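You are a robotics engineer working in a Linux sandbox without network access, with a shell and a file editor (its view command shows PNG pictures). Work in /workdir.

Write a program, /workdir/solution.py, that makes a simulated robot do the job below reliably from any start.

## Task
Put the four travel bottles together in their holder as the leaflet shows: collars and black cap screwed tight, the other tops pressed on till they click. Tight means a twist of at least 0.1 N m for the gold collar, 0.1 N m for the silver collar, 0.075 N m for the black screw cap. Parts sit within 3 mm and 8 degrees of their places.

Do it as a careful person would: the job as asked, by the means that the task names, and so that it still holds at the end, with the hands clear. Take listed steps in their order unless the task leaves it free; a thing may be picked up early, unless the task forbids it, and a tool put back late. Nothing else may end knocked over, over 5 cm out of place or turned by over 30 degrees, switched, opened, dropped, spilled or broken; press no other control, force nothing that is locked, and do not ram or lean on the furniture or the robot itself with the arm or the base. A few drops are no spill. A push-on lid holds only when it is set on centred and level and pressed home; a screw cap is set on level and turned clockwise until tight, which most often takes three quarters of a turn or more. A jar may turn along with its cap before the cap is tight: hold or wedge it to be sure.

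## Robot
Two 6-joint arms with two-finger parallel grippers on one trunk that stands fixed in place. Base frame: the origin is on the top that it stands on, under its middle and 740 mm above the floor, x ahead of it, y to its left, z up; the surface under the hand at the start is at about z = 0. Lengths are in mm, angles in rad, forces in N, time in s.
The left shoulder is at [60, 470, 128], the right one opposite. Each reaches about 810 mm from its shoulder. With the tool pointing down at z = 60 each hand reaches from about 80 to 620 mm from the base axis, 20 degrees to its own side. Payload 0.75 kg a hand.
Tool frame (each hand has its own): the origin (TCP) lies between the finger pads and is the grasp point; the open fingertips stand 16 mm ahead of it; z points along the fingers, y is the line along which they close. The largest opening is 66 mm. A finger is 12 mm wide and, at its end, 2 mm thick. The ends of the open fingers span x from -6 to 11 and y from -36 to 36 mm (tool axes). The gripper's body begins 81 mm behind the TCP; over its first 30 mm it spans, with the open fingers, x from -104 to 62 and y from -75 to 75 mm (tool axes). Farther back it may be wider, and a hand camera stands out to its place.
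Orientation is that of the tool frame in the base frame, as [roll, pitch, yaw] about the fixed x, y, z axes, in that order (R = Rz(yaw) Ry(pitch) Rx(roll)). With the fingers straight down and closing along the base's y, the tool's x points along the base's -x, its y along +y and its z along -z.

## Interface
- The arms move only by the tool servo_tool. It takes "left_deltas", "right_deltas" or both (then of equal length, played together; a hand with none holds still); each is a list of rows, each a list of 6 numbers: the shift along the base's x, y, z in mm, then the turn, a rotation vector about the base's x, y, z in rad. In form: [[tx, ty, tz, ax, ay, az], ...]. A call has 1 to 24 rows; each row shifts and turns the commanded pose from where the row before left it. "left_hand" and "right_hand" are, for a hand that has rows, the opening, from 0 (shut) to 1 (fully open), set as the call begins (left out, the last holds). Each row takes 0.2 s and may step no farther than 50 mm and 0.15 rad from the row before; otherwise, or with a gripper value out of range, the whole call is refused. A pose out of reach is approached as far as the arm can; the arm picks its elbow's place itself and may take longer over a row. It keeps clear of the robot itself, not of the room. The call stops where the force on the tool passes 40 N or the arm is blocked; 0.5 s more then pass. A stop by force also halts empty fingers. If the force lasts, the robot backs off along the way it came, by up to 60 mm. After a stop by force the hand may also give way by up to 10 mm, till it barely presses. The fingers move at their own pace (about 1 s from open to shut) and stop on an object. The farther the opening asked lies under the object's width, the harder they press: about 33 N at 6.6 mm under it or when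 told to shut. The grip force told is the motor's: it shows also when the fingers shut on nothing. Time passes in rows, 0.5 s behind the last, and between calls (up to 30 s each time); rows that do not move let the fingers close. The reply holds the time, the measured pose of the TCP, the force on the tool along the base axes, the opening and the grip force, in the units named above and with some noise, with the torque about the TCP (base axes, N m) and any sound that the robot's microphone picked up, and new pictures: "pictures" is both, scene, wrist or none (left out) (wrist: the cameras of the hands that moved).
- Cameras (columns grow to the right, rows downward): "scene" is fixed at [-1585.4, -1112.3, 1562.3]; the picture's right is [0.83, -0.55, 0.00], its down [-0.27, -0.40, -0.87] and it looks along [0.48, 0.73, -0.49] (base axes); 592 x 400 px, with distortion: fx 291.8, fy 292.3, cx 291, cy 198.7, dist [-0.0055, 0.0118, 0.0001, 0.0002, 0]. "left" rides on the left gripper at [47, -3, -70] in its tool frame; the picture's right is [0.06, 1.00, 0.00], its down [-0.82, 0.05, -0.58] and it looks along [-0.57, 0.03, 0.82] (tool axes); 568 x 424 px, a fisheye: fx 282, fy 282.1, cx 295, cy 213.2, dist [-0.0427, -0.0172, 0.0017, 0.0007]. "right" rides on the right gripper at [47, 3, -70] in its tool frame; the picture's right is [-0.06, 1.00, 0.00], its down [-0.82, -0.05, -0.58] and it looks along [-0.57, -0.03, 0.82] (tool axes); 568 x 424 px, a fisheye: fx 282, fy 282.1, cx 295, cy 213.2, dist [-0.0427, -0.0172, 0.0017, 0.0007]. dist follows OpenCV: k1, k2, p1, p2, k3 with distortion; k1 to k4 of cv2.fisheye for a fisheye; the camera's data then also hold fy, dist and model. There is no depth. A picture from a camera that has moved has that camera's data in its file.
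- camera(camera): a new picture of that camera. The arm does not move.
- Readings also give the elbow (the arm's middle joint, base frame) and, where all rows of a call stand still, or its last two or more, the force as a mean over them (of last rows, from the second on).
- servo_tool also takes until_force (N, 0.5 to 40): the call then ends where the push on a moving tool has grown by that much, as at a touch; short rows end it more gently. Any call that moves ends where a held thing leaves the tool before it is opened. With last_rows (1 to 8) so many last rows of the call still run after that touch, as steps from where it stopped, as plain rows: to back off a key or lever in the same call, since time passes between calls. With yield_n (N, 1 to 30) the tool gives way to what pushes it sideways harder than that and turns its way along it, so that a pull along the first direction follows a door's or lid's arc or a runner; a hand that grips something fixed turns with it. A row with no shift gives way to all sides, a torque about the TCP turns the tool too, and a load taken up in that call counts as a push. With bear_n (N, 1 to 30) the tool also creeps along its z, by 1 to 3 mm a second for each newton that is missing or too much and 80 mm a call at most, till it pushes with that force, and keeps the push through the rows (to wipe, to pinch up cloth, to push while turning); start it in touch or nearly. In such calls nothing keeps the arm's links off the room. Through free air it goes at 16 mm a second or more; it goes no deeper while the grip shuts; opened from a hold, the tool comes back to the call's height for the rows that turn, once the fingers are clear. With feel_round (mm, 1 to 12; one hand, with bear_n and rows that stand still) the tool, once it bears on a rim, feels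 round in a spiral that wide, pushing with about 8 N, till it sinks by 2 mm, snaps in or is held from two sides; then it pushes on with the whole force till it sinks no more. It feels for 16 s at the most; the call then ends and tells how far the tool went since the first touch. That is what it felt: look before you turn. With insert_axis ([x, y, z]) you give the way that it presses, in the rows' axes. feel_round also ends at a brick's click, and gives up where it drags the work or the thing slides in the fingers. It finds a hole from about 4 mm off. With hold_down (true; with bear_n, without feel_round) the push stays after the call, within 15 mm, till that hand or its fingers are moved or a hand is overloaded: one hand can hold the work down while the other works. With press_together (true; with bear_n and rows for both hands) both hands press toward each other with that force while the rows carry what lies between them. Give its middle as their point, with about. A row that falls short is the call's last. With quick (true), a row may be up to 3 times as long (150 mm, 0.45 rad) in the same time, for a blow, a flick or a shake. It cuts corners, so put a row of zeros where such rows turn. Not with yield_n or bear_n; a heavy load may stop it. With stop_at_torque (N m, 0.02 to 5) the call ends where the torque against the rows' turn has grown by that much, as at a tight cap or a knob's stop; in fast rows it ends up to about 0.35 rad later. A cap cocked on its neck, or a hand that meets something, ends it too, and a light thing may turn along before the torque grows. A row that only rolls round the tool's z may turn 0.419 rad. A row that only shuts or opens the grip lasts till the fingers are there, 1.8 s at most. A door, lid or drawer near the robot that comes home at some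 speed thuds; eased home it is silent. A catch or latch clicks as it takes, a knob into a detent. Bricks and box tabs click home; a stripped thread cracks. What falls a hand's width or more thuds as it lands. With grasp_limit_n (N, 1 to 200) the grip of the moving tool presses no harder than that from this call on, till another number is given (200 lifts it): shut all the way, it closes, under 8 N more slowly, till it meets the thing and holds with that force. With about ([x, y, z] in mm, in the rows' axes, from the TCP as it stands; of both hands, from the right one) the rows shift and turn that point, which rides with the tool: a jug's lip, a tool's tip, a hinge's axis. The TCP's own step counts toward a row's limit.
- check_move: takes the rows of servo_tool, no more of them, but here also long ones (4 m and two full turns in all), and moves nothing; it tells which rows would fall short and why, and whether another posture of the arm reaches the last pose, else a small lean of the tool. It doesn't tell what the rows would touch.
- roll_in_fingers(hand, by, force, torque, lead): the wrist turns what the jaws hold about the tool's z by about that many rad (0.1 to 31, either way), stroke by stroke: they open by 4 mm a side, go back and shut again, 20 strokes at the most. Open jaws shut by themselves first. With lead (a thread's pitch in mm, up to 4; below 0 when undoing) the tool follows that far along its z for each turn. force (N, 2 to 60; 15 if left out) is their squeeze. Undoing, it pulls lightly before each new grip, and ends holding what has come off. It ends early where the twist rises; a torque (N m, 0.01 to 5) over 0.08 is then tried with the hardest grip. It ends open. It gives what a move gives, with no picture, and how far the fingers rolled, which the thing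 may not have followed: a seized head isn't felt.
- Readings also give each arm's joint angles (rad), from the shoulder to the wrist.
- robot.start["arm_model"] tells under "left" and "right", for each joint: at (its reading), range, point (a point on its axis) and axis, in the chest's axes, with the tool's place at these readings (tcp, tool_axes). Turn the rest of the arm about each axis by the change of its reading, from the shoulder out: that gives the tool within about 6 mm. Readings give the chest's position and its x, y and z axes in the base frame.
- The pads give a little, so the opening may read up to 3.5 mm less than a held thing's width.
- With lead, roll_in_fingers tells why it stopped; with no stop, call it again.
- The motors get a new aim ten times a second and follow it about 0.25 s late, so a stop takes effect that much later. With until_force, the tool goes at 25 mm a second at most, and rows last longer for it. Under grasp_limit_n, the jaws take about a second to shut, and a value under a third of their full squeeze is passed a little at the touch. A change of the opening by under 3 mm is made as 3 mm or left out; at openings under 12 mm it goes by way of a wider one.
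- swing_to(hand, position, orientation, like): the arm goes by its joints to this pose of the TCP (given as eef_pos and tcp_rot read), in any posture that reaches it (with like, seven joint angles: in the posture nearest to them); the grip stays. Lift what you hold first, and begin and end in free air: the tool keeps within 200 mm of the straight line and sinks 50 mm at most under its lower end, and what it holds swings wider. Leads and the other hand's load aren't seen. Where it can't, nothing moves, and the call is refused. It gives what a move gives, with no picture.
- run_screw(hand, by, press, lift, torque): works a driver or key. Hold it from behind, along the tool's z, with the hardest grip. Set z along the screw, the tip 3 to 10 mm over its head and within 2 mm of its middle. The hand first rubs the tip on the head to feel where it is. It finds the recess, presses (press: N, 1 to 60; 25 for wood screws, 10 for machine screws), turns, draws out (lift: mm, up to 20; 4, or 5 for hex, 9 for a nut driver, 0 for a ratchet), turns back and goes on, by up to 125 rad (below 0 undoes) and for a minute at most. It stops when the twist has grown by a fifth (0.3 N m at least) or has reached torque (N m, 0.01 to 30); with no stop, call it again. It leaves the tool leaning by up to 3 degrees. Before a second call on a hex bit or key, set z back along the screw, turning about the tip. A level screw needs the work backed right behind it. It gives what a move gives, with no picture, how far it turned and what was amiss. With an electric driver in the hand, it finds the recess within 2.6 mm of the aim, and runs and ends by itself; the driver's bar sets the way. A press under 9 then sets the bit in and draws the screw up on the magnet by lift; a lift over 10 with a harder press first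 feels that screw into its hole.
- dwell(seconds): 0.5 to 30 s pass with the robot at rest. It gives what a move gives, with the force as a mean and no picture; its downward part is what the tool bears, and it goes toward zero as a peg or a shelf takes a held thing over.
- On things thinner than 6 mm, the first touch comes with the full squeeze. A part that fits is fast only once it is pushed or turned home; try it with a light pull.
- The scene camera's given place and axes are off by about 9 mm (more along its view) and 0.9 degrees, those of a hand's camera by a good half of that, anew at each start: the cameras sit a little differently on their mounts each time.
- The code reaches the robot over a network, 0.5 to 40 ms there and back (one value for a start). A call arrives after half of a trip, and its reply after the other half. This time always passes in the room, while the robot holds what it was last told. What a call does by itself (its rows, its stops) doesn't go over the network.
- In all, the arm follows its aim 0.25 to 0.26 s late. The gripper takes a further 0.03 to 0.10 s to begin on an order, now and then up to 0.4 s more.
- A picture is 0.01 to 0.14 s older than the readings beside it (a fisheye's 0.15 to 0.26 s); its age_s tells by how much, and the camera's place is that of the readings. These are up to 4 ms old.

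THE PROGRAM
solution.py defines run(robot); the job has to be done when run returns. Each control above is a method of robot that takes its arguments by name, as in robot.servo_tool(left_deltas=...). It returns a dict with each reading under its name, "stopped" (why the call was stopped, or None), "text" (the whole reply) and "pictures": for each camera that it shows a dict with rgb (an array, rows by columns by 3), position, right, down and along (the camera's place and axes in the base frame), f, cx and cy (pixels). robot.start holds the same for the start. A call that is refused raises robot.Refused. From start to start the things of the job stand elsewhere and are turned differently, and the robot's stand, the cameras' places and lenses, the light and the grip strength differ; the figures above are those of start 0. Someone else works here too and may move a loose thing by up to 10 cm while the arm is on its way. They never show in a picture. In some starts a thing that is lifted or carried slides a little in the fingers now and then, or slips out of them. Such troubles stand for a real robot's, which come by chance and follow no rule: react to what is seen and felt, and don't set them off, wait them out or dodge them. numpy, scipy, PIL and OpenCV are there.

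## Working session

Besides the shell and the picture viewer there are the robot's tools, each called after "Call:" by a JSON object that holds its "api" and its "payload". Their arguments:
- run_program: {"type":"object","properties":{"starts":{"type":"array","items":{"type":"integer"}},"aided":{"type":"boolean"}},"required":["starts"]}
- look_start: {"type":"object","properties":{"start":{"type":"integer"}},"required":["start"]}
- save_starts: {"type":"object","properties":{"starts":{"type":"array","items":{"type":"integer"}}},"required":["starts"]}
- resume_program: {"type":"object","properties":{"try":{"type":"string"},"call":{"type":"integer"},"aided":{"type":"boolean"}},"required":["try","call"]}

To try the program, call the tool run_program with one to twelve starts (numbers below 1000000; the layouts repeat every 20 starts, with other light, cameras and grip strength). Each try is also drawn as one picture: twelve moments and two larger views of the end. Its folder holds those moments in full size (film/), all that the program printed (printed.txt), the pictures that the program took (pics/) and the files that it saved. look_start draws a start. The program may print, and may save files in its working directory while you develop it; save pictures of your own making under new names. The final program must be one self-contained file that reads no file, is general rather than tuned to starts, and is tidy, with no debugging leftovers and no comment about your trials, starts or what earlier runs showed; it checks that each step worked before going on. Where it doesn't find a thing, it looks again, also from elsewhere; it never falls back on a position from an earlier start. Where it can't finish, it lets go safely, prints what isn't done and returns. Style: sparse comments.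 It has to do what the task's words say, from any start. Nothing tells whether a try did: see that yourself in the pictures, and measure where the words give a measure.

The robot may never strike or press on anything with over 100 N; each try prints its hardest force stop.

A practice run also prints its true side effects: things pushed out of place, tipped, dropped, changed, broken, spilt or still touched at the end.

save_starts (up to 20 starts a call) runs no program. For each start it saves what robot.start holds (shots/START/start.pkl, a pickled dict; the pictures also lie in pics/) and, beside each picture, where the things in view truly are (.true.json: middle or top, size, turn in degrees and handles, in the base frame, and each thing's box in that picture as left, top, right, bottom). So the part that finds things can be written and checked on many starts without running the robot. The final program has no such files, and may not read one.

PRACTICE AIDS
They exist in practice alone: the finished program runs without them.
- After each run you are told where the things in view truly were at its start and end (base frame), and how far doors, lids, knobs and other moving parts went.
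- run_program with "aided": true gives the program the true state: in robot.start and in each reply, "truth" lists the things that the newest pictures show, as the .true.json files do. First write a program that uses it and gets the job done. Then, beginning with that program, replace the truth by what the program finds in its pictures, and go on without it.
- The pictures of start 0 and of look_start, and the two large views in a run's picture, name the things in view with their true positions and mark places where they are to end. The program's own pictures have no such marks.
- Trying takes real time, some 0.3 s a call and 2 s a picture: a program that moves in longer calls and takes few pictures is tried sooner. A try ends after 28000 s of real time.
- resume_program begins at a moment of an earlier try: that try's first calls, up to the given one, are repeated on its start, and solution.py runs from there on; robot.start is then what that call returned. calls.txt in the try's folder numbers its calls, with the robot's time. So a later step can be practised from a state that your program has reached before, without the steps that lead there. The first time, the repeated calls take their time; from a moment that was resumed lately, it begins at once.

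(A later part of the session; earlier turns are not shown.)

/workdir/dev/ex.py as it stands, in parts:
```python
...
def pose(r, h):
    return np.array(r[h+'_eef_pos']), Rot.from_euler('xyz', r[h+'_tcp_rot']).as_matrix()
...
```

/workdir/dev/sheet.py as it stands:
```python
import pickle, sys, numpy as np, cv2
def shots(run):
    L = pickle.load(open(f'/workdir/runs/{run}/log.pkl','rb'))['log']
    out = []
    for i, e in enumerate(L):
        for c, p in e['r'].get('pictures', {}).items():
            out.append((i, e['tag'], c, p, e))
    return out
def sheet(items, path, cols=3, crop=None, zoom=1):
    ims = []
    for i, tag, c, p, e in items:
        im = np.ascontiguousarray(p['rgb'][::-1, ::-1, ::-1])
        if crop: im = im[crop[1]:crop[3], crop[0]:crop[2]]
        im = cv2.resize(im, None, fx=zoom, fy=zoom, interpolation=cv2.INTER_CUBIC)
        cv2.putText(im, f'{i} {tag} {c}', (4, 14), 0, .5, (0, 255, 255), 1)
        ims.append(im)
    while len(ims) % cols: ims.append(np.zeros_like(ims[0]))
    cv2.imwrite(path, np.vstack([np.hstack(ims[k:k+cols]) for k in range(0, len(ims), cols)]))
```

Call:
{"api": "run_program", "payload": {"starts": [0,2,7], "aided": true}}

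```text
start 0: the program ran to its end; ended at 260 s after 148 calls; force stops 0; side effects: none; picture: runs/004_start0/film.png
truly, at the start (base frame, mm): spray bottle middle [425.0, -16.0, 37.0], turned 166.0 degrees; dropper bottle middle [235.0, 13.0, 34.0], turned 124.0 degrees; roller bottle middle [357.0, -87.0, 37.0], turned -92.0 degrees; dabber bottle middle [369.0, 64.0, 27.0], turned -19.0 degrees; spray pump middle [350.0, -303.0, 51.0], turned -90.0 degrees; pipette middle [350.0, -348.0, 49.0], turned -90.0 degrees; gold collar middle [553.0, -352.0, 7.0], turned 139.0 degrees; spray head middle [127.0, -56.0, 7.0], turned -122.0 degrees; blue cap middle [403.0, -427.0, 17.0], turned 68.0 degrees; silver collar middle [383.0, 147.0, 7.0], turned -143.0 degrees; red bulb middle [427.0, -186.0, 9.0], turned -10.0 degrees; roller ball middle [455.0, -284.0, 7.0], turned -92.0 degrees; black screw cap middle [347.0, -191.0, 11.0], turned -135.0 degrees; glass stopper middle [350.0, -438.0, 64.0], turned -90.0 degrees; bottle leaflet middle [599.0, -80.0, 133.0], turned -90.0 degrees
truly, at the end (base frame, mm): spray bottle middle [425.0, -16.0, 37.0], turned 166.0 degrees; dropper bottle middle [235.0, 13.0, 34.0], turned 124.0 degrees; roller bottle middle [357.0, -87.0, 37.0], turned -92.0 degrees; dabber bottle middle [369.0, 64.0, 27.0], turned -19.0 degrees; spray pump middle [350.0, -303.0, 51.0], turned -90.0 degrees; pipette middle [350.0, -348.0, 49.0], turned -90.0 degrees; gold collar middle [553.0, -352.0, 7.0], turned 139.0 degrees; spray head middle [127.0, -56.0, 7.0], turned -122.0 degrees; blue cap middle [403.0, -427.0, 17.0], turned 68.0 degrees; red bulb middle [427.0, -186.0, 9.0], turned -10.0 degrees;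 roller ball middle [455.0, -284.0, 7.0], turned -92.0 degrees; black screw cap middle [347.0, -191.0, 11.0], turned -135.0 degrees; glass stopper middle [350.0, -438.0, 64.0], turned -90.0 degrees; bottle leaflet middle [599.0, -80.0, 133.0], turned -90.0 degrees

start 2: the program ran to its end; ended at 258 s after 148 calls; force stops 0; side effects: none; picture: runs/004_start2/film.png
truly, at the start (base frame, mm): spray bottle middle [124.0, 193.0, 37.0], turned 160.0 degrees; dropper bottle middle [123.0, -6.0, 34.0], turned 22.0 degrees; roller bottle middle [375.0, 295.0, 37.0], turned 6.0 degrees; dabber bottle middle [279.0, 296.0, 27.0], turned 120.0 degrees; spray pump middle [300.0, -203.0, 51.0], turned -90.0 degrees; pipette middle [300.0, -248.0, 49.0], turned -90.0 degrees; gold collar middle [227.0, -419.0, 7.0], turned 127.0 degrees; spray head middle [265.0, -333.0, 7.0], turned -33.0 degrees; blue cap middle [176.0, -305.0, 17.0], turned -57.0 degrees; silver collar middle [373.0, 25.0, 7.0], turned 80.0 degrees; red bulb middle [368.0, 104.0, 9.0], turned -15.0 degrees; roller ball middle [173.0, -77.0, 7.0], turned -85.0 degrees; black screw cap middle [403.0, -162.0, 11.0], turned -134.0 degrees; glass stopper middle [300.0, -338.0, 64.0], turned -90.0 degrees; bottle leaflet middle [540.0, 95.0, 133.0], turned -93.0 degrees; perfume box middle [620.0, -390.0, 63.0], turned -89.0 degrees
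truly, at the end (base frame, mm): spray bottle middle [124.0, 193.0, 37.0], turned 160.0 degrees; dropper bottle middle [123.0, -6.0, 34.0], turned 22.0 degrees; roller bottle middle [375.0, 295.0, 37.0], turned 6.0 degrees; spray pump middle [300.0, -203.0, 51.0], turned -90.0 degrees; pipette middle [300.0, -248.0, 49.0], turned -90.0 degrees; gold collar middle [227.0, -419.0, 7.0], turned 127.0 degrees; spray head middle [265.0, -333.0, 7.0], turned -33.0 degrees; blue cap middle [176.0, -305.0, 17.0], turned -57.0 degrees; silver collar middle [373.0, 25.0, 7.0], turned 80.0 degrees; red bulb middle [368.0, 104.0, 9.0], turned -15.0 degrees; roller ball middle [173.0, -77.0, 7.0], turned -85.0 degrees; black screw cap middle [403.0, -162.0, 11.0], turned -134.0 degrees; glass stopper middle [300.0, -338.0, 64.0], turned -90.0 degrees; bottle leaflet middle [540.0, 95.0, 133.0], turned -93.0 degrees; perfume box middle [620.0, -390.0, 63.0], turned -89.0 degrees; perfume box middle [620.0, -468.0, 63.0], turned -92.0 degrees

start 7: the program ran to its end; ended at 265 s after 148 calls; force stops 0; side effects: none; picture: runs/004_start7/film.png
truly, at the start (base frame, mm): spray bottle middle [295.0, 356.0, 37.0], turned 131.0 degrees; dropper bottle middle [353.0, 4.0, 34.0], turned -24.0 degrees; roller bottle middle [179.0, 307.0, 37.0], turned -55.0 degrees; dabber bottle middle [239.0, -101.0, 27.0], turned 12.0 degrees; spray pump middle [350.0, -253.0, 51.0], turned -90.0 degrees; pipette middle [350.0, -298.0, 49.0], turned -90.0 degrees; gold collar middle [225.0, -354.0, 7.0], turned 102.0 degrees; spray head middle [392.0, -303.0, 7.0], turned -63.0 degrees; blue cap middle [387.0, -195.0, 17.0], turned 100.0 degrees; silver collar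 middle [178.0, -95.0, 7.0], turned 170.0 degrees; red bulb middle [239.0, 102.0, 9.0], turned 158.0 degrees; roller ball middle [406.0, -94.0, 7.0], turned -123.0 degrees; black screw cap middle [239.0, -43.0, 11.0], turned 84.0 degrees; glass stopper middle [350.0, -388.0, 64.0], turned -90.0 degrees; bottle leaflet middle [575.0, 5.0, 133.0], turned -83.0 degrees
truly, at the end (base frame, mm): dropper bottle middle [353.0, 4.0, 34.0], turned -24.0 degrees; dabber bottle middle [239.0, -101.0, 27.0], turned 12.0 degrees; spray pump middle [350.0, -253.0, 51.0], turned -90.0 degrees; pipette middle [350.0, -298.0, 49.0], turned -90.0 degrees; gold collar middle [225.0, -354.0, 7.0], turned 102.0 degrees; blue cap middle [387.0, -195.0, 17.0], turned 100.0 degrees; silver collar middle [178.0, -95.0, 7.0], turned 170.0 degrees; red bulb middle [239.0, 102.0, 9.0], turned 158.0 degrees; roller ball middle [406.0, -94.0, 7.0], turned -123.0 degrees; black screw cap middle [239.0, -43.0, 11.0], turned 84.0 degrees; glass stopper middle [350.0, -388.0, 64.0], turned -90.0 degrees; bottle leaflet middle [575.0, 5.0, 133.0], turned -83.0 degrees
```

```bash
cd /workdir; ls runs; tail runs/*/out.txt
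```

```text
002_start0
003_start0
004_start0
004_start2
004_start7
==> runs/003_start0/out.txt <==

==> runs/004_start0/out.txt <==
256.76290369033813 1798940584.2676625 1798940841.0305681

==> runs/004_start2/out.txt <==
253.83023810386658 1798940583.6784222 1798940837.5086622

==> runs/004_start7/out.txt <==
264.75764179229736 1798940584.1791291 1798940848.9367726
```

```bash
cd /workdir/dev; python3 -c "
import pickle,numpy as np
np.set_printoptions(precision=2,suppress=True,linewidth=200)
L=pickle.load(open('../runs/004_start2/log.pkl','rb'))['log']
h='right'
for i,e in enumerate(L):
    if e['tag'] in('base','step0','step1','step2','open') and i<100:
        r=e['r']
        print(i,e['tag'],e['cmd'][h][0],np.array(r[h+'_eef_pos'])-e['cmd'][h][0],r[h+'_joint angles'],r.get(h+'_mean force'),r[h+'_opening'])
print([np.round(np.array(e['r'][h+'_eef_pos'])-e['cmd'][h][0],1).tolist() for e in L[:30] if e['tag']=='cal'])
"
python3 -c "
from sheet import *
S=shots('004_start2')
s=[s for s in S if s[1]=='base']+[s for s in shots('004_start7') if s[1]=='base']
sheet(s,'/tmp/a.png',2,crop=(100,230,460,424),zoom=2.5)"
```

```text
27 base [290.   0. 125.] [ 12.  -37.  -17.6] [0.986, 0.501, 0.0, 1.267, 0.194, 1.358, 0.73] [8.52, 12.11, -0.06] 66.0
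28 step0 [291.   0. 125.] [ 11.  -37.  -17.6] [0.986, 0.501, 0.0, 1.267, 0.194, 1.358, 0.73] [8.59, 12.6, 0.32] 66.0
29 step0 [292.   0. 125.] [ 10.  -37.  -17.6] [0.986, 0.501, 0.0, 1.267, 0.194, 1.358, 0.73] [3.81, 6.14, -1.41] 66.0
30 step0 [293.   0. 125.] [  9.  -37.  -17.6] [0.986, 0.501, 0.0, 1.267, 0.194, 1.358, 0.73] [5.25, 8.33, -0.7] 66.0
31 step0 [294.   0. 125.] [  8.  -37.  -17.6] [0.986, 0.501, 0.0, 1.267, 0.194, 1.356, 0.73] [1.25, 2.42, -2.46] 66.0
32 step0 [293.   0. 125.] [  9.  -37.  -17.6] [0.986, 0.501, 0.0, 1.267, 0.194, 1.356, 0.73] [1.18, 2.55, -2.44] 66.0
33 step0 [292.   0. 125.] [  9.9 -37.2 -17.6] [0.986, 0.501, 0.0, 1.267, 0.194, 1.358, 0.73] [2.57, 4.34, -2.5] 66.0
34 step0 [291.   0. 125.] [ 10.9 -37.2 -17.6] [0.986, 0.501, 0.0, 1.267, 0.194, 1.358, 0.73] [7.48, 10.62, -0.78] 66.0
35 step0 [290.   0. 125.] [ 11.9 -37.1 -17.2] [0.986, 0.501, 0.0, 1.267, 0.194, 1.358, 0.733] [8.77, 12.33, -0.06] 66.0
36 step0 [289.   0. 125.] [ 12.6 -38.1 -17.8] [0.986, 0.497, 0.0, 1.274, 0.194, 1.354, 0.733] [8.85, 12.09, 0.01] 66.0
37 step0 [288.   0. 125.] [ 12.7 -38.1 -18.1] [0.986, 0.496, 0.0, 1.278, 0.194, 1.351, 0.735] [8.92, 12.5, -0.13] 66.0
38 step0 [289.   0. 125.] [ 11.7 -38.2 -18.1] [0.986, 0.496, 0.0, 1.278, 0.194, 1.351, 0.735] [7.64, 11.16, -0.83] 66.0
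39 step0 [290.   0. 125.] [ 10.6 -38.3 -18.1] [0.986, 0.496, 0.0, 1.278, 0.194, 1.351, 0.735] [4.26, 5.61, -2.13] 66.0
40 step1 [290.   1. 125.] [ 10.6 -39.3 -18.1] [0.986, 0.496, 0.0, 1.278, 0.194, 1.353, 0.735] [3.07, 2.84, -2.67] 66.0
41 step1 [290.   2. 125.] [ 10.3 -40.6 -17.9] [0.986, 0.496, 0.0, 1.278, 0.194, 1.354, 0.735] [-1.79, -3.51, -4.05] 66.0
42 step1 [290.   3. 125.] [ 10.6 -40.4 -16.6] [0.988, 0.496, 0.0, 1.274, 0.194, 1.354, 0.737] [-2.7, -5.51, -3.6] 66.0
43 step1 [290.   4. 125.] [ 10.7 -40.9 -15.2] [0.988, 0.496, 0.0, 1.269, 0.194, 1.358, 0.737] [-3.57, -6.44, -3.37] 66.0
44 step1 [290.   3. 125.] [ 10.7 -39.9 -15.2] [0.988, 0.496, 0.0, 1.269, 0.194, 1.358, 0.737] [-3.61, -6.47, -3.34] 66.0
45 step1 [290.   2. 125.] [ 10.7 -38.9 -15.2] [0.988, 0.496, 0.0, 1.269, 0.194, 1.358, 0.737] [2.04, 1.59, -1.57] 66.0
46 step1 [290.   1. 125.] [ 10.7 -37.9 -15.2] [0.988, 0.496, 0.0, 1.269, 0.194, 1.358, 0.737] [3.99, 5.19, -0.52] 66.0
47 step1 [290.   0. 125.] [ 10.7 -36.9 -15.2] [0.988, 0.496, 0.0, 1.269, 0.194, 1.358, 0.737] [5.46, 8.5, 0.5] 66.0
48 step1 [290.  -1. 125.] [ 10.4 -36.6 -16.8] [0.988, 0.496, 0.0, 1.274, 0.194, 1.354, 0.737] [7.85, 12.49, 0.6] 66.0
49 step1 [290.  -2. 125.] [ 10.4 -35.7 -16.9] [0.988, 0.496, 0.0, 1.276, 0.194, 1.354, 0.737] [7.83, 12.77, 0.06] 66.0
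50 step1 [290.  -1. 125.] [ 10.4 -36.7 -16.9] [0.988, 0.496, 0.0, 1.276, 0.194, 1.354, 0.737] [8.37, 12.71, 0.44] 66.0
51 step1 [290.   0. 125.] [ 10.3 -37.7 -16.9] [0.988, 0.496, 0.0, 1.276, 0.194, 1.354, 0.737] [7.1, 10.87, -0.1] 66.0
52 step2 [290.   0. 126.] [ 10.3 -37.7 -17.9] [0.988, 0.496, 0.0, 1.276, 0.194, 1.354, 0.737] [5.8, 9.09, -1.39] 66.0
53 step2 [290.   0. 127.] [  9.5 -38.6 -19. ] [0.988, 0.496, 0.0, 1.276, 0.194, 1.36, 0.737] [1.34, 2.63, -3.3] 66.0
54 step2 [290.   0. 128.] [  9.3 -38.8 -20. ] [0.988, 0.496, 0.0, 1.276, 0.194, 1.36, 0.737] [2.53, 3.67, -3.56] 66.0
55 step2 [290.   0. 129.] [  9.1 -39.3 -20.6] [0.988, 0.496, 0.0, 1.274, 0.194, 1.365, 0.737] [0.05, -0.46, -5.15] 66.0
56 step2 [290.   0. 128.] [  9.1 -39.3 -19.6] [0.988, 0.496, 0.0, 1.274, 0.194, 1.365, 0.737] [3.44, 5.4, -2.88] 66.0
57 step2 [290.   0. 127.] [  9.5 -38.8 -18.6] [0.988, 0.496, 0.0, 1.274, 0.194, 1.363, 0.737] [4.43, 6.87, -2.09] 66.0
58 step2 [290.   0. 126.] [  9.8 -37.9 -17.6] [0.988, 0.496, 0.0, 1.274, 0.194, 1.358, 0.737] [6.66, 10.13, -0.74] 66.0
59 step2 [290.   0. 125.] [  9.9 -37.8 -16.6] [0.988, 0.496, 0.0, 1.274, 0.194, 1.358, 0.737] [4.21, 5.92, -1.03] 66.0
60 step2 [290.   0. 124.] [ 10.4 -37.3 -17. ] [0.988, 0.496, 0.0, 1.278, 0.194, 1.349, 0.737] [7.75, 11.32, 0.46] 66.0
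61 step2 [290.   0. 123.] [ 10.4 -37.3 -16. ] [0.988, 0.496, 0.0, 1.278, 0.194, 1.349, 0.737] [6.18, 9.49, -0.13] 66.0
62 step2 [290.   0. 124.] [ 10.4 -37.3 -17. ] [0.988, 0.496, 0.0, 1.278, 0.194, 1.349, 0.737] [5.07, 8.05, -0.9] 66.0
63 step2 [290.   0. 125.] [ 10.1 -37.8 -18. ] [0.988, 0.496, 0.0, 1.278, 0.194, 1.353, 0.737] [4.03, 6.36, -2.22] 66.0
65 open [290.   0. 125.] [ 10.1 -37.7 -18. ] [0.988, 0.496, 0.0, 1.278, 0.194, 1.353, 0.737] [6.07, 8.14, -1.2] 50.0
67 open [290.   0. 125.] [ 10.1 -37.7 -18. ] [0.988, 0.496, 0.0, 1.278, 0.194, 1.353, 0.737] [5.92, 8.39, -1.23] 33.0
69 open [290.   0. 125.] [ 10.1 -37.7 -18. ] [0.988, 0.496, 0.0, 1.278, 0.194, 1.353, 0.737] [5.6, 8.08, -1.5] 17.0
71 open [290.   0. 125.] [ 10.1 -37.7 -17.9] [0.988, 0.496, 0.0, 1.278, 0.194, 1.353, 0.737] [5.77, 8.46, -1.23] 6.0
73 open [290.   0. 125.] [ 10.1 -37.7 -17.9] [0.988, 0.496, 0.0, 1.278, 0.194, 1.353, 0.737] [6.06, 8.21, -1.25] 65.8
[[-0.4, -0.6, 5.9], [-1.1, -3.3, 0.1], [-1.5, -1.7, -8.8], [-1.8, -3.4, -8.1], [11.8, -35.3, -1.2], [6.3, -23.0, -4.2], [6.3, -25.2, -11.0], [9.8, -25.6, -10.2], [7.4, -24.8, -4.8], [7.6, -29.1, -5.2], [8.0, -28.8, -6.7], [3.5, -25.2, -2.7], [8.2, -33.2, -6.9], [11.5, -38.7, -11.1], [11.2, -38.2, -15.7], [7.7, -38.8, -10.5], [10.3, -36.7, -12.1], [9.4, -36.3, -8.0], [8.7, -37.5, -9.8], [9.3, -35.6, -9.1], [11.7, -37.3, -9.5], [10.6, -35.4, -8.0], [11.8, -38.2, -8.4], [7.3, -38.2, -7.0], [11.6, -39.0, -9.5], [10.5, -38.1, -8.5]]
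```

View /tmp/a.png

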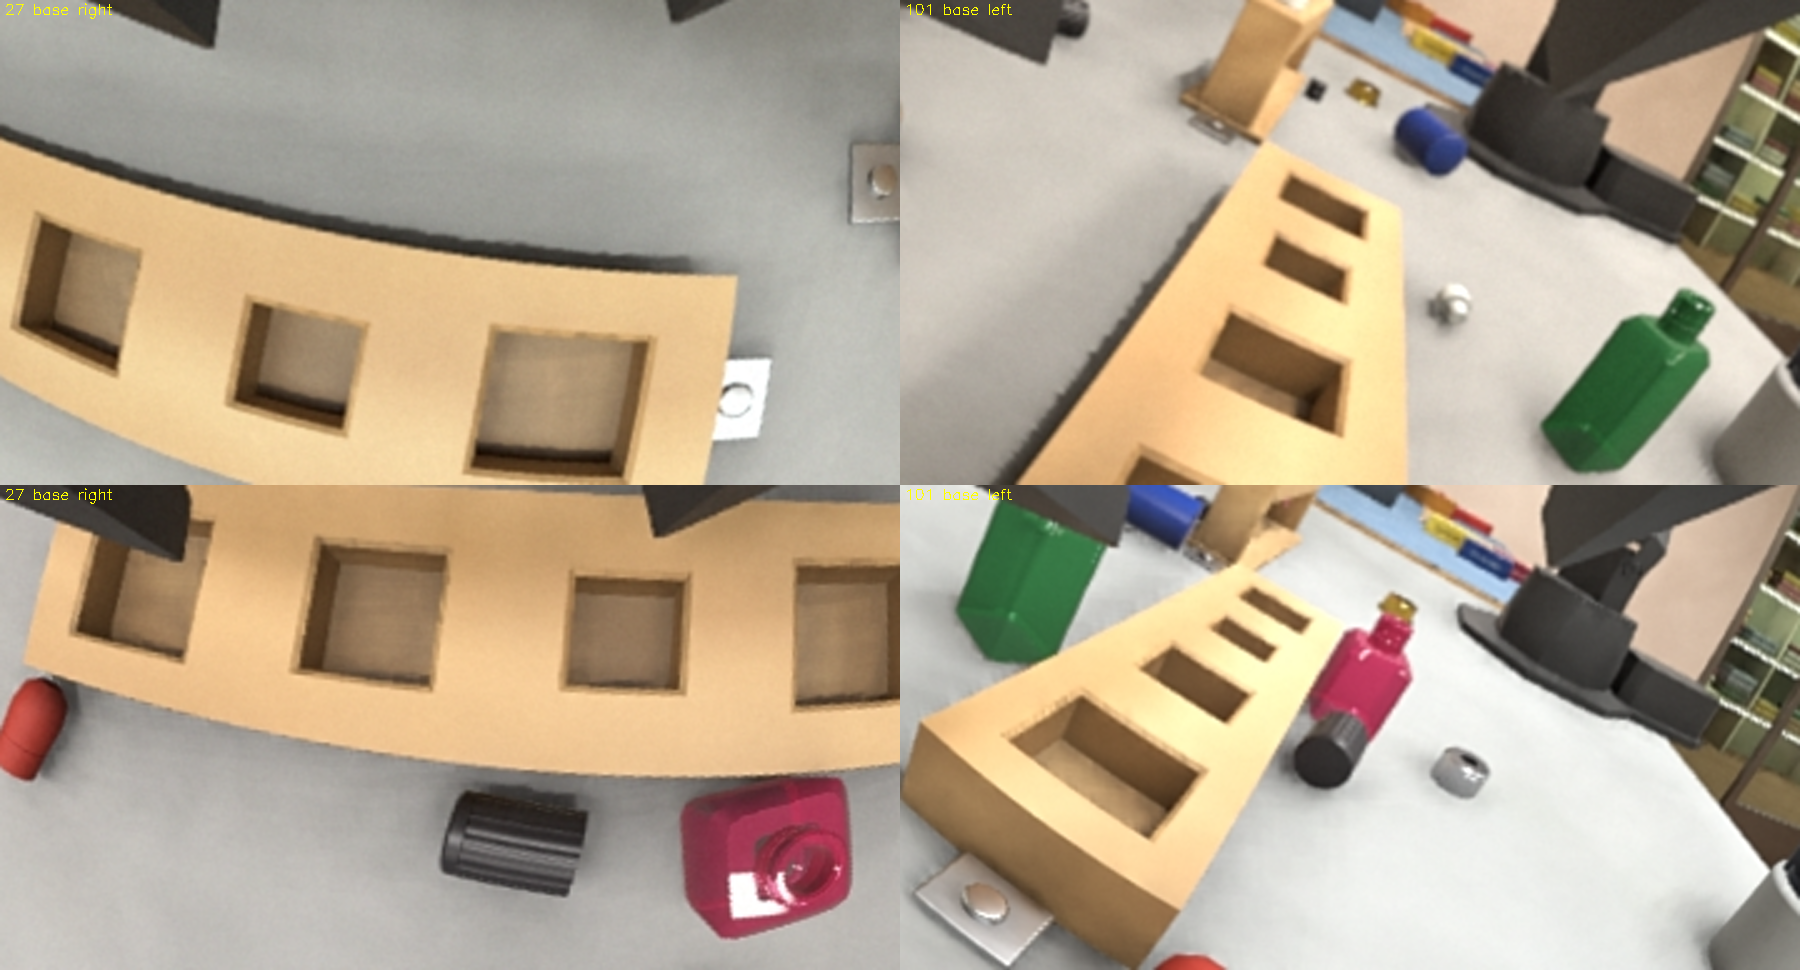

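```bash
cd /workdir/dev; python3 -c "
import pickle,numpy as np
from ex import *
np.set_printoptions(precision=1,suppress=True,linewidth=200)
for run in ['004_start2']:
  L=pickle.load(open(f'../runs/{run}/log.pkl','rb'))['log']
  for i,e in enumerate(L):
    if e['tag']=='cal':
        h='right' if i<50 else 'left'
        r=e['r']; p,R=pose(r,h)
        ex=[l for l in r['text'].split('\n') if not l.startswith(('left_','right_','chest','time_s','left joints allow','right joints allow'))]
        print(i,p-e['cmd'][h][0],Rot.from_matrix(R@e['cmd'][h][1].T).as_rotvec()*57.3,r[h+'_joint angles'],r['time_s'],ex)
"
```

```text
1 [-0.4 -0.6  5.9] [ 0.2 -0.2  1.1] [1.649, 0.15, 0.0, 1.902, -0.983, 1.279, 1.768] 4.2 []
2 [-1.1 -3.3  0.1] [ 0.5 -1.2  1.4] [1.484, 0.909, 0.0, 0.394, -0.492, 2.047, 1.246] 5.8 ['right hand out of reach, approached as far as the arm can: row 5 (row 5: the arm is stretched; short by 3.0 mm and 0.017 rad)']
3 [-1.5 -1.7 -8.8] [-1.1 -1.2  1.4] [1.401, 0.606, 0.0, 0.897, -0.272, 1.906, 1.555] 7.5 []
4 [-1.8 -3.4 -8.1] [-0.9 -1.3  0.4] [1.347, 0.302, 0.0, 1.52, -0.361, 1.018, 1.695] 9.6 []
5 [ 11.8 -35.3  -1.2] [ 8.4  7.3 10.7] [1.546, 1.038, 0.0, 0.305, -0.763, 1.943, 1.747] 11.2 ['right hand out of reach, approached as far as the arm can: row 5 (row 5: the arm is stretched; short by 4.0 mm and 0.035 rad)']
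6 [  6.3 -23.   -4.2] [-8.3  9.2 -5.5] [0.988, 0.496, 0.0, 0.941, -0.054, 2.19, -0.468] 15.1 ['right hand out of reach, approached as far as the arm can: row 17 (row 17: joint 5 at its end (1 is at the shoulder); short by 13.0 mm and 0.122 rad)']
7 [  6.3 -25.2 -11. ] [ 1.  13.3 -0.9] [0.876, 0.328, 0.0, 1.485, 0.424, 1.419, 0.222] 17.8 []
8 [  9.8 -25.6 -10.2] [-6.8 12.   2.9] [0.909, 0.182, 0.0, 1.724, 0.538, 1.072, -0.6] 20.1 []
9 [  7.4 -24.8  -4.8] [-7.6 10.1  5.8] [0.293, -0.07, 0.0, 2.119, 0.752, 1.319, -1.457] 22.2 []
10 [  7.6 -29.1  -5.2] [-1.8 12.9  3. ] [1.236, -0.335, 0.0, 2.316, -0.244, 0.606, 0.492] 24.5 []
11 [  8.  -28.8  -6.7] [11.1  1.8  1.8] [1.403, 0.22, 0.0, 1.56, -0.346, 1.061, 2.122] 27.8 []
12 [  3.5 -25.2  -2.7] [-9.1  9.2  5.6] [0.414, 0.145, 0.0, 1.829, 0.691, 1.428, -1.417] 32.1 []
13 [  8.2 -33.2  -6.9] [-2.7 10.8 -2.5] [0.89, 0.66, 0.0, 0.766, 0.293, 2.183, -0.208] 34.3 ['right hand out of reach, approached as far as the arm can: row 8 (row 8: joint 5 at its end (1 is at the shoulder); short by 9.0 mm and 0.07 rad)']
14 [ 11.5 -38.7 -11.1] [10.   0.5  2. ] [1.243, 0.937, 0.0, 0.288, -0.035, 2.124, 1.763] 37.6 ['right hand out of reach, approached as far as the arm can: row 14 (row 14: the arm is stretched; short by 5.0 mm and 0.052 rad)']
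15 [ 11.2 -38.2 -15.7] [4.8 5.8 7.4] [1.449, 0.272, 0.0, 1.625, -0.529, 0.974, 1.546] 40.1 []
16 [  7.7 -38.8 -10.5] [8.3 5.5 4.2] [1.218, 0.265, 0.0, 1.539, -0.272, 1.337, 1.353] 42.0 []
17 [ 10.3 -36.7 -12.1] [6.2 3.2 8.3] [1.499, 0.18, 0.0, 1.77, -0.663, 1.112, 1.948] 44.0 []
18 [  9.4 -36.3  -8. ] [5.2 7.3 6.9] [1.101, -0.215, 0.0, 2.178, 0.063, 0.7, 0.702] 46.1 []
19 [  8.7 -37.5  -9.8] [10.  -2.1  0.7] [1.066, 0.379, 0.0, 1.061, 0.169, 1.66, 1.792] 49.0 []
20 [  9.3 -35.6  -9.1] [-3.   8.2  8.8] [0.843, 0.003, 0.0, 2.011, 0.705, 0.813, -0.855] 53.1 []
21 [ 11.7 -37.3  -9.5] [ 9.3 -2.4  4.2] [1.297, 0.761, 0.0, 0.703, -0.15, 1.822, 2.068] 57.4 []
22 [ 10.6 -35.4  -8. ] [-2.2 11.3  4.3] [1.11, -0.162, 0.0, 1.95, -0.082, 1.136, 0.016] 61.3 []
23 [ 11.8 -38.2  -8.4] [ 8.2 -0.   6.5] [1.415, 0.688, 0.0, 0.909, -0.424, 1.866, 2.035] 65.0 []
24 [  7.3 -38.2  -7. ] [-6.2  7.9  6.9] [0.435, 0.093, 0.0, 1.728, 0.435, 1.534, -1.415] 69.9 []
25 [ 11.6 -39.   -9.5] [ 3.6  3.3 10.1] [1.597, 0.546, 0.0, 1.318, -0.895, 1.442, 2.042] 74.2 []
26 [ 10.5 -38.1  -8.5] [ 6.4  9.3 -1.5] [0.794, 0.585, 0.0, 0.963, 0.346, 1.918, 0.497] 77.5 []
75 [-1.9  1.3  6.4] [-0.7  0.9 -0.7] [0.141, -0.394, 0.0, 2.478, 0.99, 1.199, -1.63] 143.5 []
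76 [0.3 3.4 0. ] [ 0.8 -0.5 -0.9] [1.573, 0.356, 0.0, 1.515, -0.73, 1.403, 1.707] 147.0 []
77 [-1.2  0.2 -1.4] [-0.3  0.6 -0.1] [1.124, -0.094, 0.0, 1.878, 0.166, 1.009, 0.318] 149.5 []
78 [ 0.   1.6 -3.2] [ 0.7 -0.3 -0.7] [1.59, 0.929, 0.0, 0.555, -0.798, 1.77, 1.464] 152.2 []
79 [-4.5  2.7 -0.4] [ 0.5  1.3 -0.8] [0.77, -0.01, 0.0, 2.126, 1.159, 0.634, -1.604] 156.0 []
80 [0.7 0.4 2.9] [-0.4  0.8 -0.8] [1.052, -0.449, 0.0, 2.356, 0.091, 0.702, -0.222] 157.9 []
81 [-0.2  4.6 -2.9] [ 0.4  1.2 -0.3] [1.082, 0.25, 0.0, 1.634, 0.447, 0.787, -0.55] 160.2 []
82 [ 0.5  2.6 -0.8] [ 0.2 -0.3 -0.8] [1.421, 0.579, 0.0, 0.902, -0.358, 1.855, 1.133] 163.3 []
83 [ -2.3   0.2 -14. ] [ 2.5 -0.5 -0.1] [1.222, 0.588, 0.0, 1.037, 0.12, 1.164, 2.11] 166.5 []
84 [-1.5 -1.  -6.8] [0.2 1.5 0.4] [0.911, 0.431, 0.0, 1.279, 0.304, 1.454, -0.131] 170.4 []
85 [0.1 1.6 1.8] [-0.1 -0.1 -0.5] [1.382, 0.283, 0.0, 1.566, -0.312, 0.759, 0.927] 172.7 []
86 [ 1.3 15.2 -2.7] [-6.3  0.3 -2.1] [1.447, 0.986, 0.0, 0.278, -0.354, 1.787, 0.785] 174.5 ['left hand out of reach, approached as far as the arm can: row 5 (row 5: the arm is stretched; short by 14.0 mm and 0.122 rad)']
87 [-0.6 13.7 -2.6] [-3.3  4.1 -5.4] [1.061, -0.038, 0.0, 2.204, 1.421, 0.295, -1.658] 177.9 []
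88 [-13.8  50.9  -4.3] [ -1.8 -46.5 -86.8] [1.166, -0.04, 0.0, 2.204, 0.864, 0.049, -0.728] 179.2 ["left hand out of reach, approached as far as the arm can: row 3 (row 3: the arm can't take that pose from this posture; short by 1.0 mm and 0.052 rad)"]
89 [-14.5  63.8 -12.4] [-61.3  17.4 -67.6] [0.97, 0.965, 0.0, 0.276, 0.853, 1.85, -0.567] 181.7 ['left hand out of reach, approached as far as the arm can: row 9 (row 9: the arm is stretched; short by 5.0 mm and 0.035 rad)']
90 [-2.6 93.6 -4.2] [  -3.     1.1 -108.8] [1.456, 0.956, 0.0, 0.325, -0.271, 1.414, 0.396] 184.0 ['left hand out of reach, approached as far as the arm can: row 9 (row 9: the arm is stretched; short by 6.0 mm and 0.035 rad)']
91 [-1.8 94.3 -6.1] [  35.9  -15.9 -101.4] [1.306, 0.127, 0.0, 1.866, 0.04, 0.436, -0.775] 186.8 []
92 [-0.7 94.8  1.6] [ -20.4   -4.3 -105.8] [0.897, -0.035, 0.0, 2.033, 0.773, 1.058, -1.527] 188.7 []
93 [-1.4 93.1  5.2] [-55.9 -58.4 -72. ] [0.648, -0.014, 0.0, 2.154, 1.396, 0.963, -1.267] 191.4 []
94 [-1.  97.  -3.4] [   0.5   -5.8 -108.2] [1.443, 0.48, 0.0, 1.272, -0.393, 0.918, 0.632] 193.9 []
95 [-0.8 93.7  1.3] [-29.3 -79.6 -66. ] [0.904, -0.178, 0.0, 2.505, 2.192, 0.52, -1.681] 197.1 []
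96 [-12.2 101.1 -15.1] [-28.9  52.2 -58.5] [0.777, 0.689, 0.0, 0.902, 0.787, 2.183, -1.585] 200.6 ['left hand out of reach, approached as far as the arm can: row 15 (row 15: joint 5 at its end (1 is at the shoulder); short by 4.0 mm and 0.087 rad)']
97 [-12.4 102.4 -24.6] [-53.6 -35.4 -52.6] [1.019, 0.279, 0.0, 1.758, 0.75, 0.48, -0.241] 204.5 []
98 [-14.4 100.6 -15.1] [-41.2  17.3 -70.6] [0.569, 0.051, 0.0, 2.035, 0.915, 1.58, -2.005] 207.8 []
99 [-12.1 102.1 -10.3] [-18.9 -22.8 -78.6] [0.721, 0.03, 0.0, 2.306, 1.377, 1.176, -2.697] 209.7 []
100 [-13.6 103.8 -21.9] [-36.  -44.7 -59.4] [1.114, -0.033, 0.0, 2.421, 2.423, 0.653, -2.466] 212.3 []
```

```bash
cd /workdir/dev; cat > geo.py <<'EOF'
import math
import numpy as np
import cv2
from scipy.spatial.transform import Rotation

UP = np.array([0., 0., 1.])
SIDE = {'right': 1., 'left': -1.}


def rot(w):
    return cv2.Rodrigues(np.asarray(w, float))[0]


def rotvec(R):
    return Rotation.from_matrix(R).as_rotvec()


def unit(v):
    v = np.asarray(v, float)
    return v / np.maximum(np.linalg.norm(v, axis=-1, keepdims=True), 1e-12)


def rz(a):
    c, s = math.cos(a), math.sin(a)
    return np.array([[c, -s, 0], [s, c, 0], [0, 0, 1.]])


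def ry(a):
    c, s = math.cos(a), math.sin(a)
    return np.array([[c, 0, s], [0, 1., 0], [-s, 0, c]])


def pose(R=np.eye(3), p=(0, 0, 0)):
    T = np.eye(4)
    T[:3, :3], T[:3, 3] = R, p
    return T


def inv(T):
    return pose(T[:3, :3].T, -T[:3, :3].T @ T[:3, 3])


def apply(T, P):
    return np.asarray(P) @ T[:3, :3].T + T[:3, 3]


def joints(r, h):
    return np.delete(np.array(r[h + '_joint angles'], float), 2)


def tool(r, h):
    return pose(Rotation.from_euler('xyz', r[h + '_tcp_rot']).as_matrix(), r[h + '_eef_pos'])


def campose(p):
    R = np.array([p['right'], p['down'], p['along']]).T
    u, _, vt = np.linalg.svd(R)
    return pose(u @ vt, p['position'])


def fk(h, q, frames=False):
    s = SIDE[h]
    sh = np.array([60., -470. * s, 128.])
    R1 = rz(s * q[0])
    el = sh + R1 @ ry(q[1]) @ np.array([60., 0, 300.])
    R3 = R1 @ ry(q[1] + q[2])
    wr = el + 300. * R3[:, 2]
    R4 = R3 @ rz(s * q[3])
    R = R4 @ ry(q[4]) @ rz(s * q[5])
    T = pose(R, wr + 199.7 * R[:, 2])
    if frames:
        return T, np.array([sh, sh, el, wr, wr, wr]), np.array([s * UP, R1[:, 1], R1[:, 1], s * R3[:, 2], R4[:, 1], s * R[:, 2]])
    return T


class Lens:
    def __init__(self, p):
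        self.f = np.array([p['f'], p['fy']])
        self.c = np.array([p['cx'], p['cy']])
        self.k = np.array(p['dist'][:4], float)
        self.t = np.linspace(0, 1.45, 600)
        self.d = self.bend(self.t)

    def bend(self, t):
        t2, k = t * t, self.k
        return t * (1 + t2 * (k[0] + t2 * (k[1] + t2 * (k[2] + t2 * k[3]))))

    def project(self, P):
        r = np.hypot(P[..., 0], P[..., 1]) + 1e-9
        t = np.arctan2(r, P[..., 2])
        d = self.bend(np.minimum(t, 1.45)) + np.maximum(t - 1.45, 0)
        return P[..., :2] * (d / r)[..., None] * self.f + self.c

    def rays(self, uv):
        m = (np.asarray(uv, float) - self.c) / self.f
        d = np.linalg.norm(m, axis=-1) + 1e-12
        t = np.interp(d, self.d, self.t)
        return np.concatenate([m * (np.sin(t) / d)[..., None], np.cos(t)[..., None]], -1)
EOF
python3 -c "
from geo import *
from sheet import *
np.set_printoptions(precision=2,suppress=True,linewidth=200)
for run in ['004_start0','004_start2']:
  S=shots(run)
  for h in ['left','right']:
    D=np.array([np.r_[(inv(fk(h,joints(s[4]['r'],h)))@tool(s[4]['r'],h))[:3,3],rotvec((inv(fk(h,joints(s[4]['r'],h)))@tool(s[4]['r'],h))[:3,:3])*57.3] for s in S if s[2]==h and s[1]=='cal'])
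    print(h,D.mean(0),D.std(0))
    D=np.array([np.r_[(inv(tool(s[4]['r'],h))@campose(s[3]))[:3,3],rotvec((inv(tool(s[4]['r'],h))@campose(s[3]))[:3,:3])*57.3] for s in S if s[2]==h and s[1]=='cal'])
    print(' cam',D.mean(0),D.std(0))
S=shots('003_start0')
out=[]
for s in S:
  if s[0] in (53,57,46):
    p=s[3];L=Lens(p);C=campose(p)
    z=26 if s[0]!=46 else 70
    y0=150 if s[0]!=46 else -170
    X,Y=np.meshgrid(np.arange(400,200,-.25),np.arange(y0,y0-380,-.25),indexing='ij')
    uv=L.project(apply(inv(C),np.stack([X,Y,X*0+z],-1))).astype('f')
    im=cv2.remap(p['rgb'],uv[...,0],uv[...,1],cv2.INTER_CUBIC)
    im[::40,::2]=0; im[::2,::40]=0
    out.append(im[240:700] if s[0]!=46 else im[:500])
cv2.imwrite('/tmp/a.png',np.vstack(out)[...,::-1])
"
```

```text
left [-0.05 -0.04 -0.19 -0.02 -0.04 -0.04] [0.39 0.4  0.27 0.05 0.05 0.07]
 cam [ 48.29  -2.48 -69.71 -28.07 -26.45  83.62] [0.15 0.16 0.14 0.04 0.05 0.03]
right [ 0.03 -0.1  -0.13  0.01 -0.06  0.06] [0.39 0.39 0.32 0.08 0.04 0.07]
 cam [ 47.26   3.11 -70.33 -26.89 -28.51  90.22] [0.15 0.15 0.19 0.04 0.06 0.03]
left [-0.02 -0.07 -0.2  -0.01 -0.06 -0.04] [0.35 0.39 0.34 0.07 0.04 0.05]
 cam [ 48.28  -2.47 -69.66 -28.09 -26.44  83.6 ] [0.14 0.13 0.17 0.04 0.06 0.03]
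right [ 0.13 -0.18 -0.14  0.02 -0.04  0.03] [0.34 0.32 0.31 0.06 0.04 0.06]
 cam [ 47.32   3.17 -70.37 -26.86 -28.51  90.19] [0.19 0.14 0.14 0.05 0.04 0.05]
```

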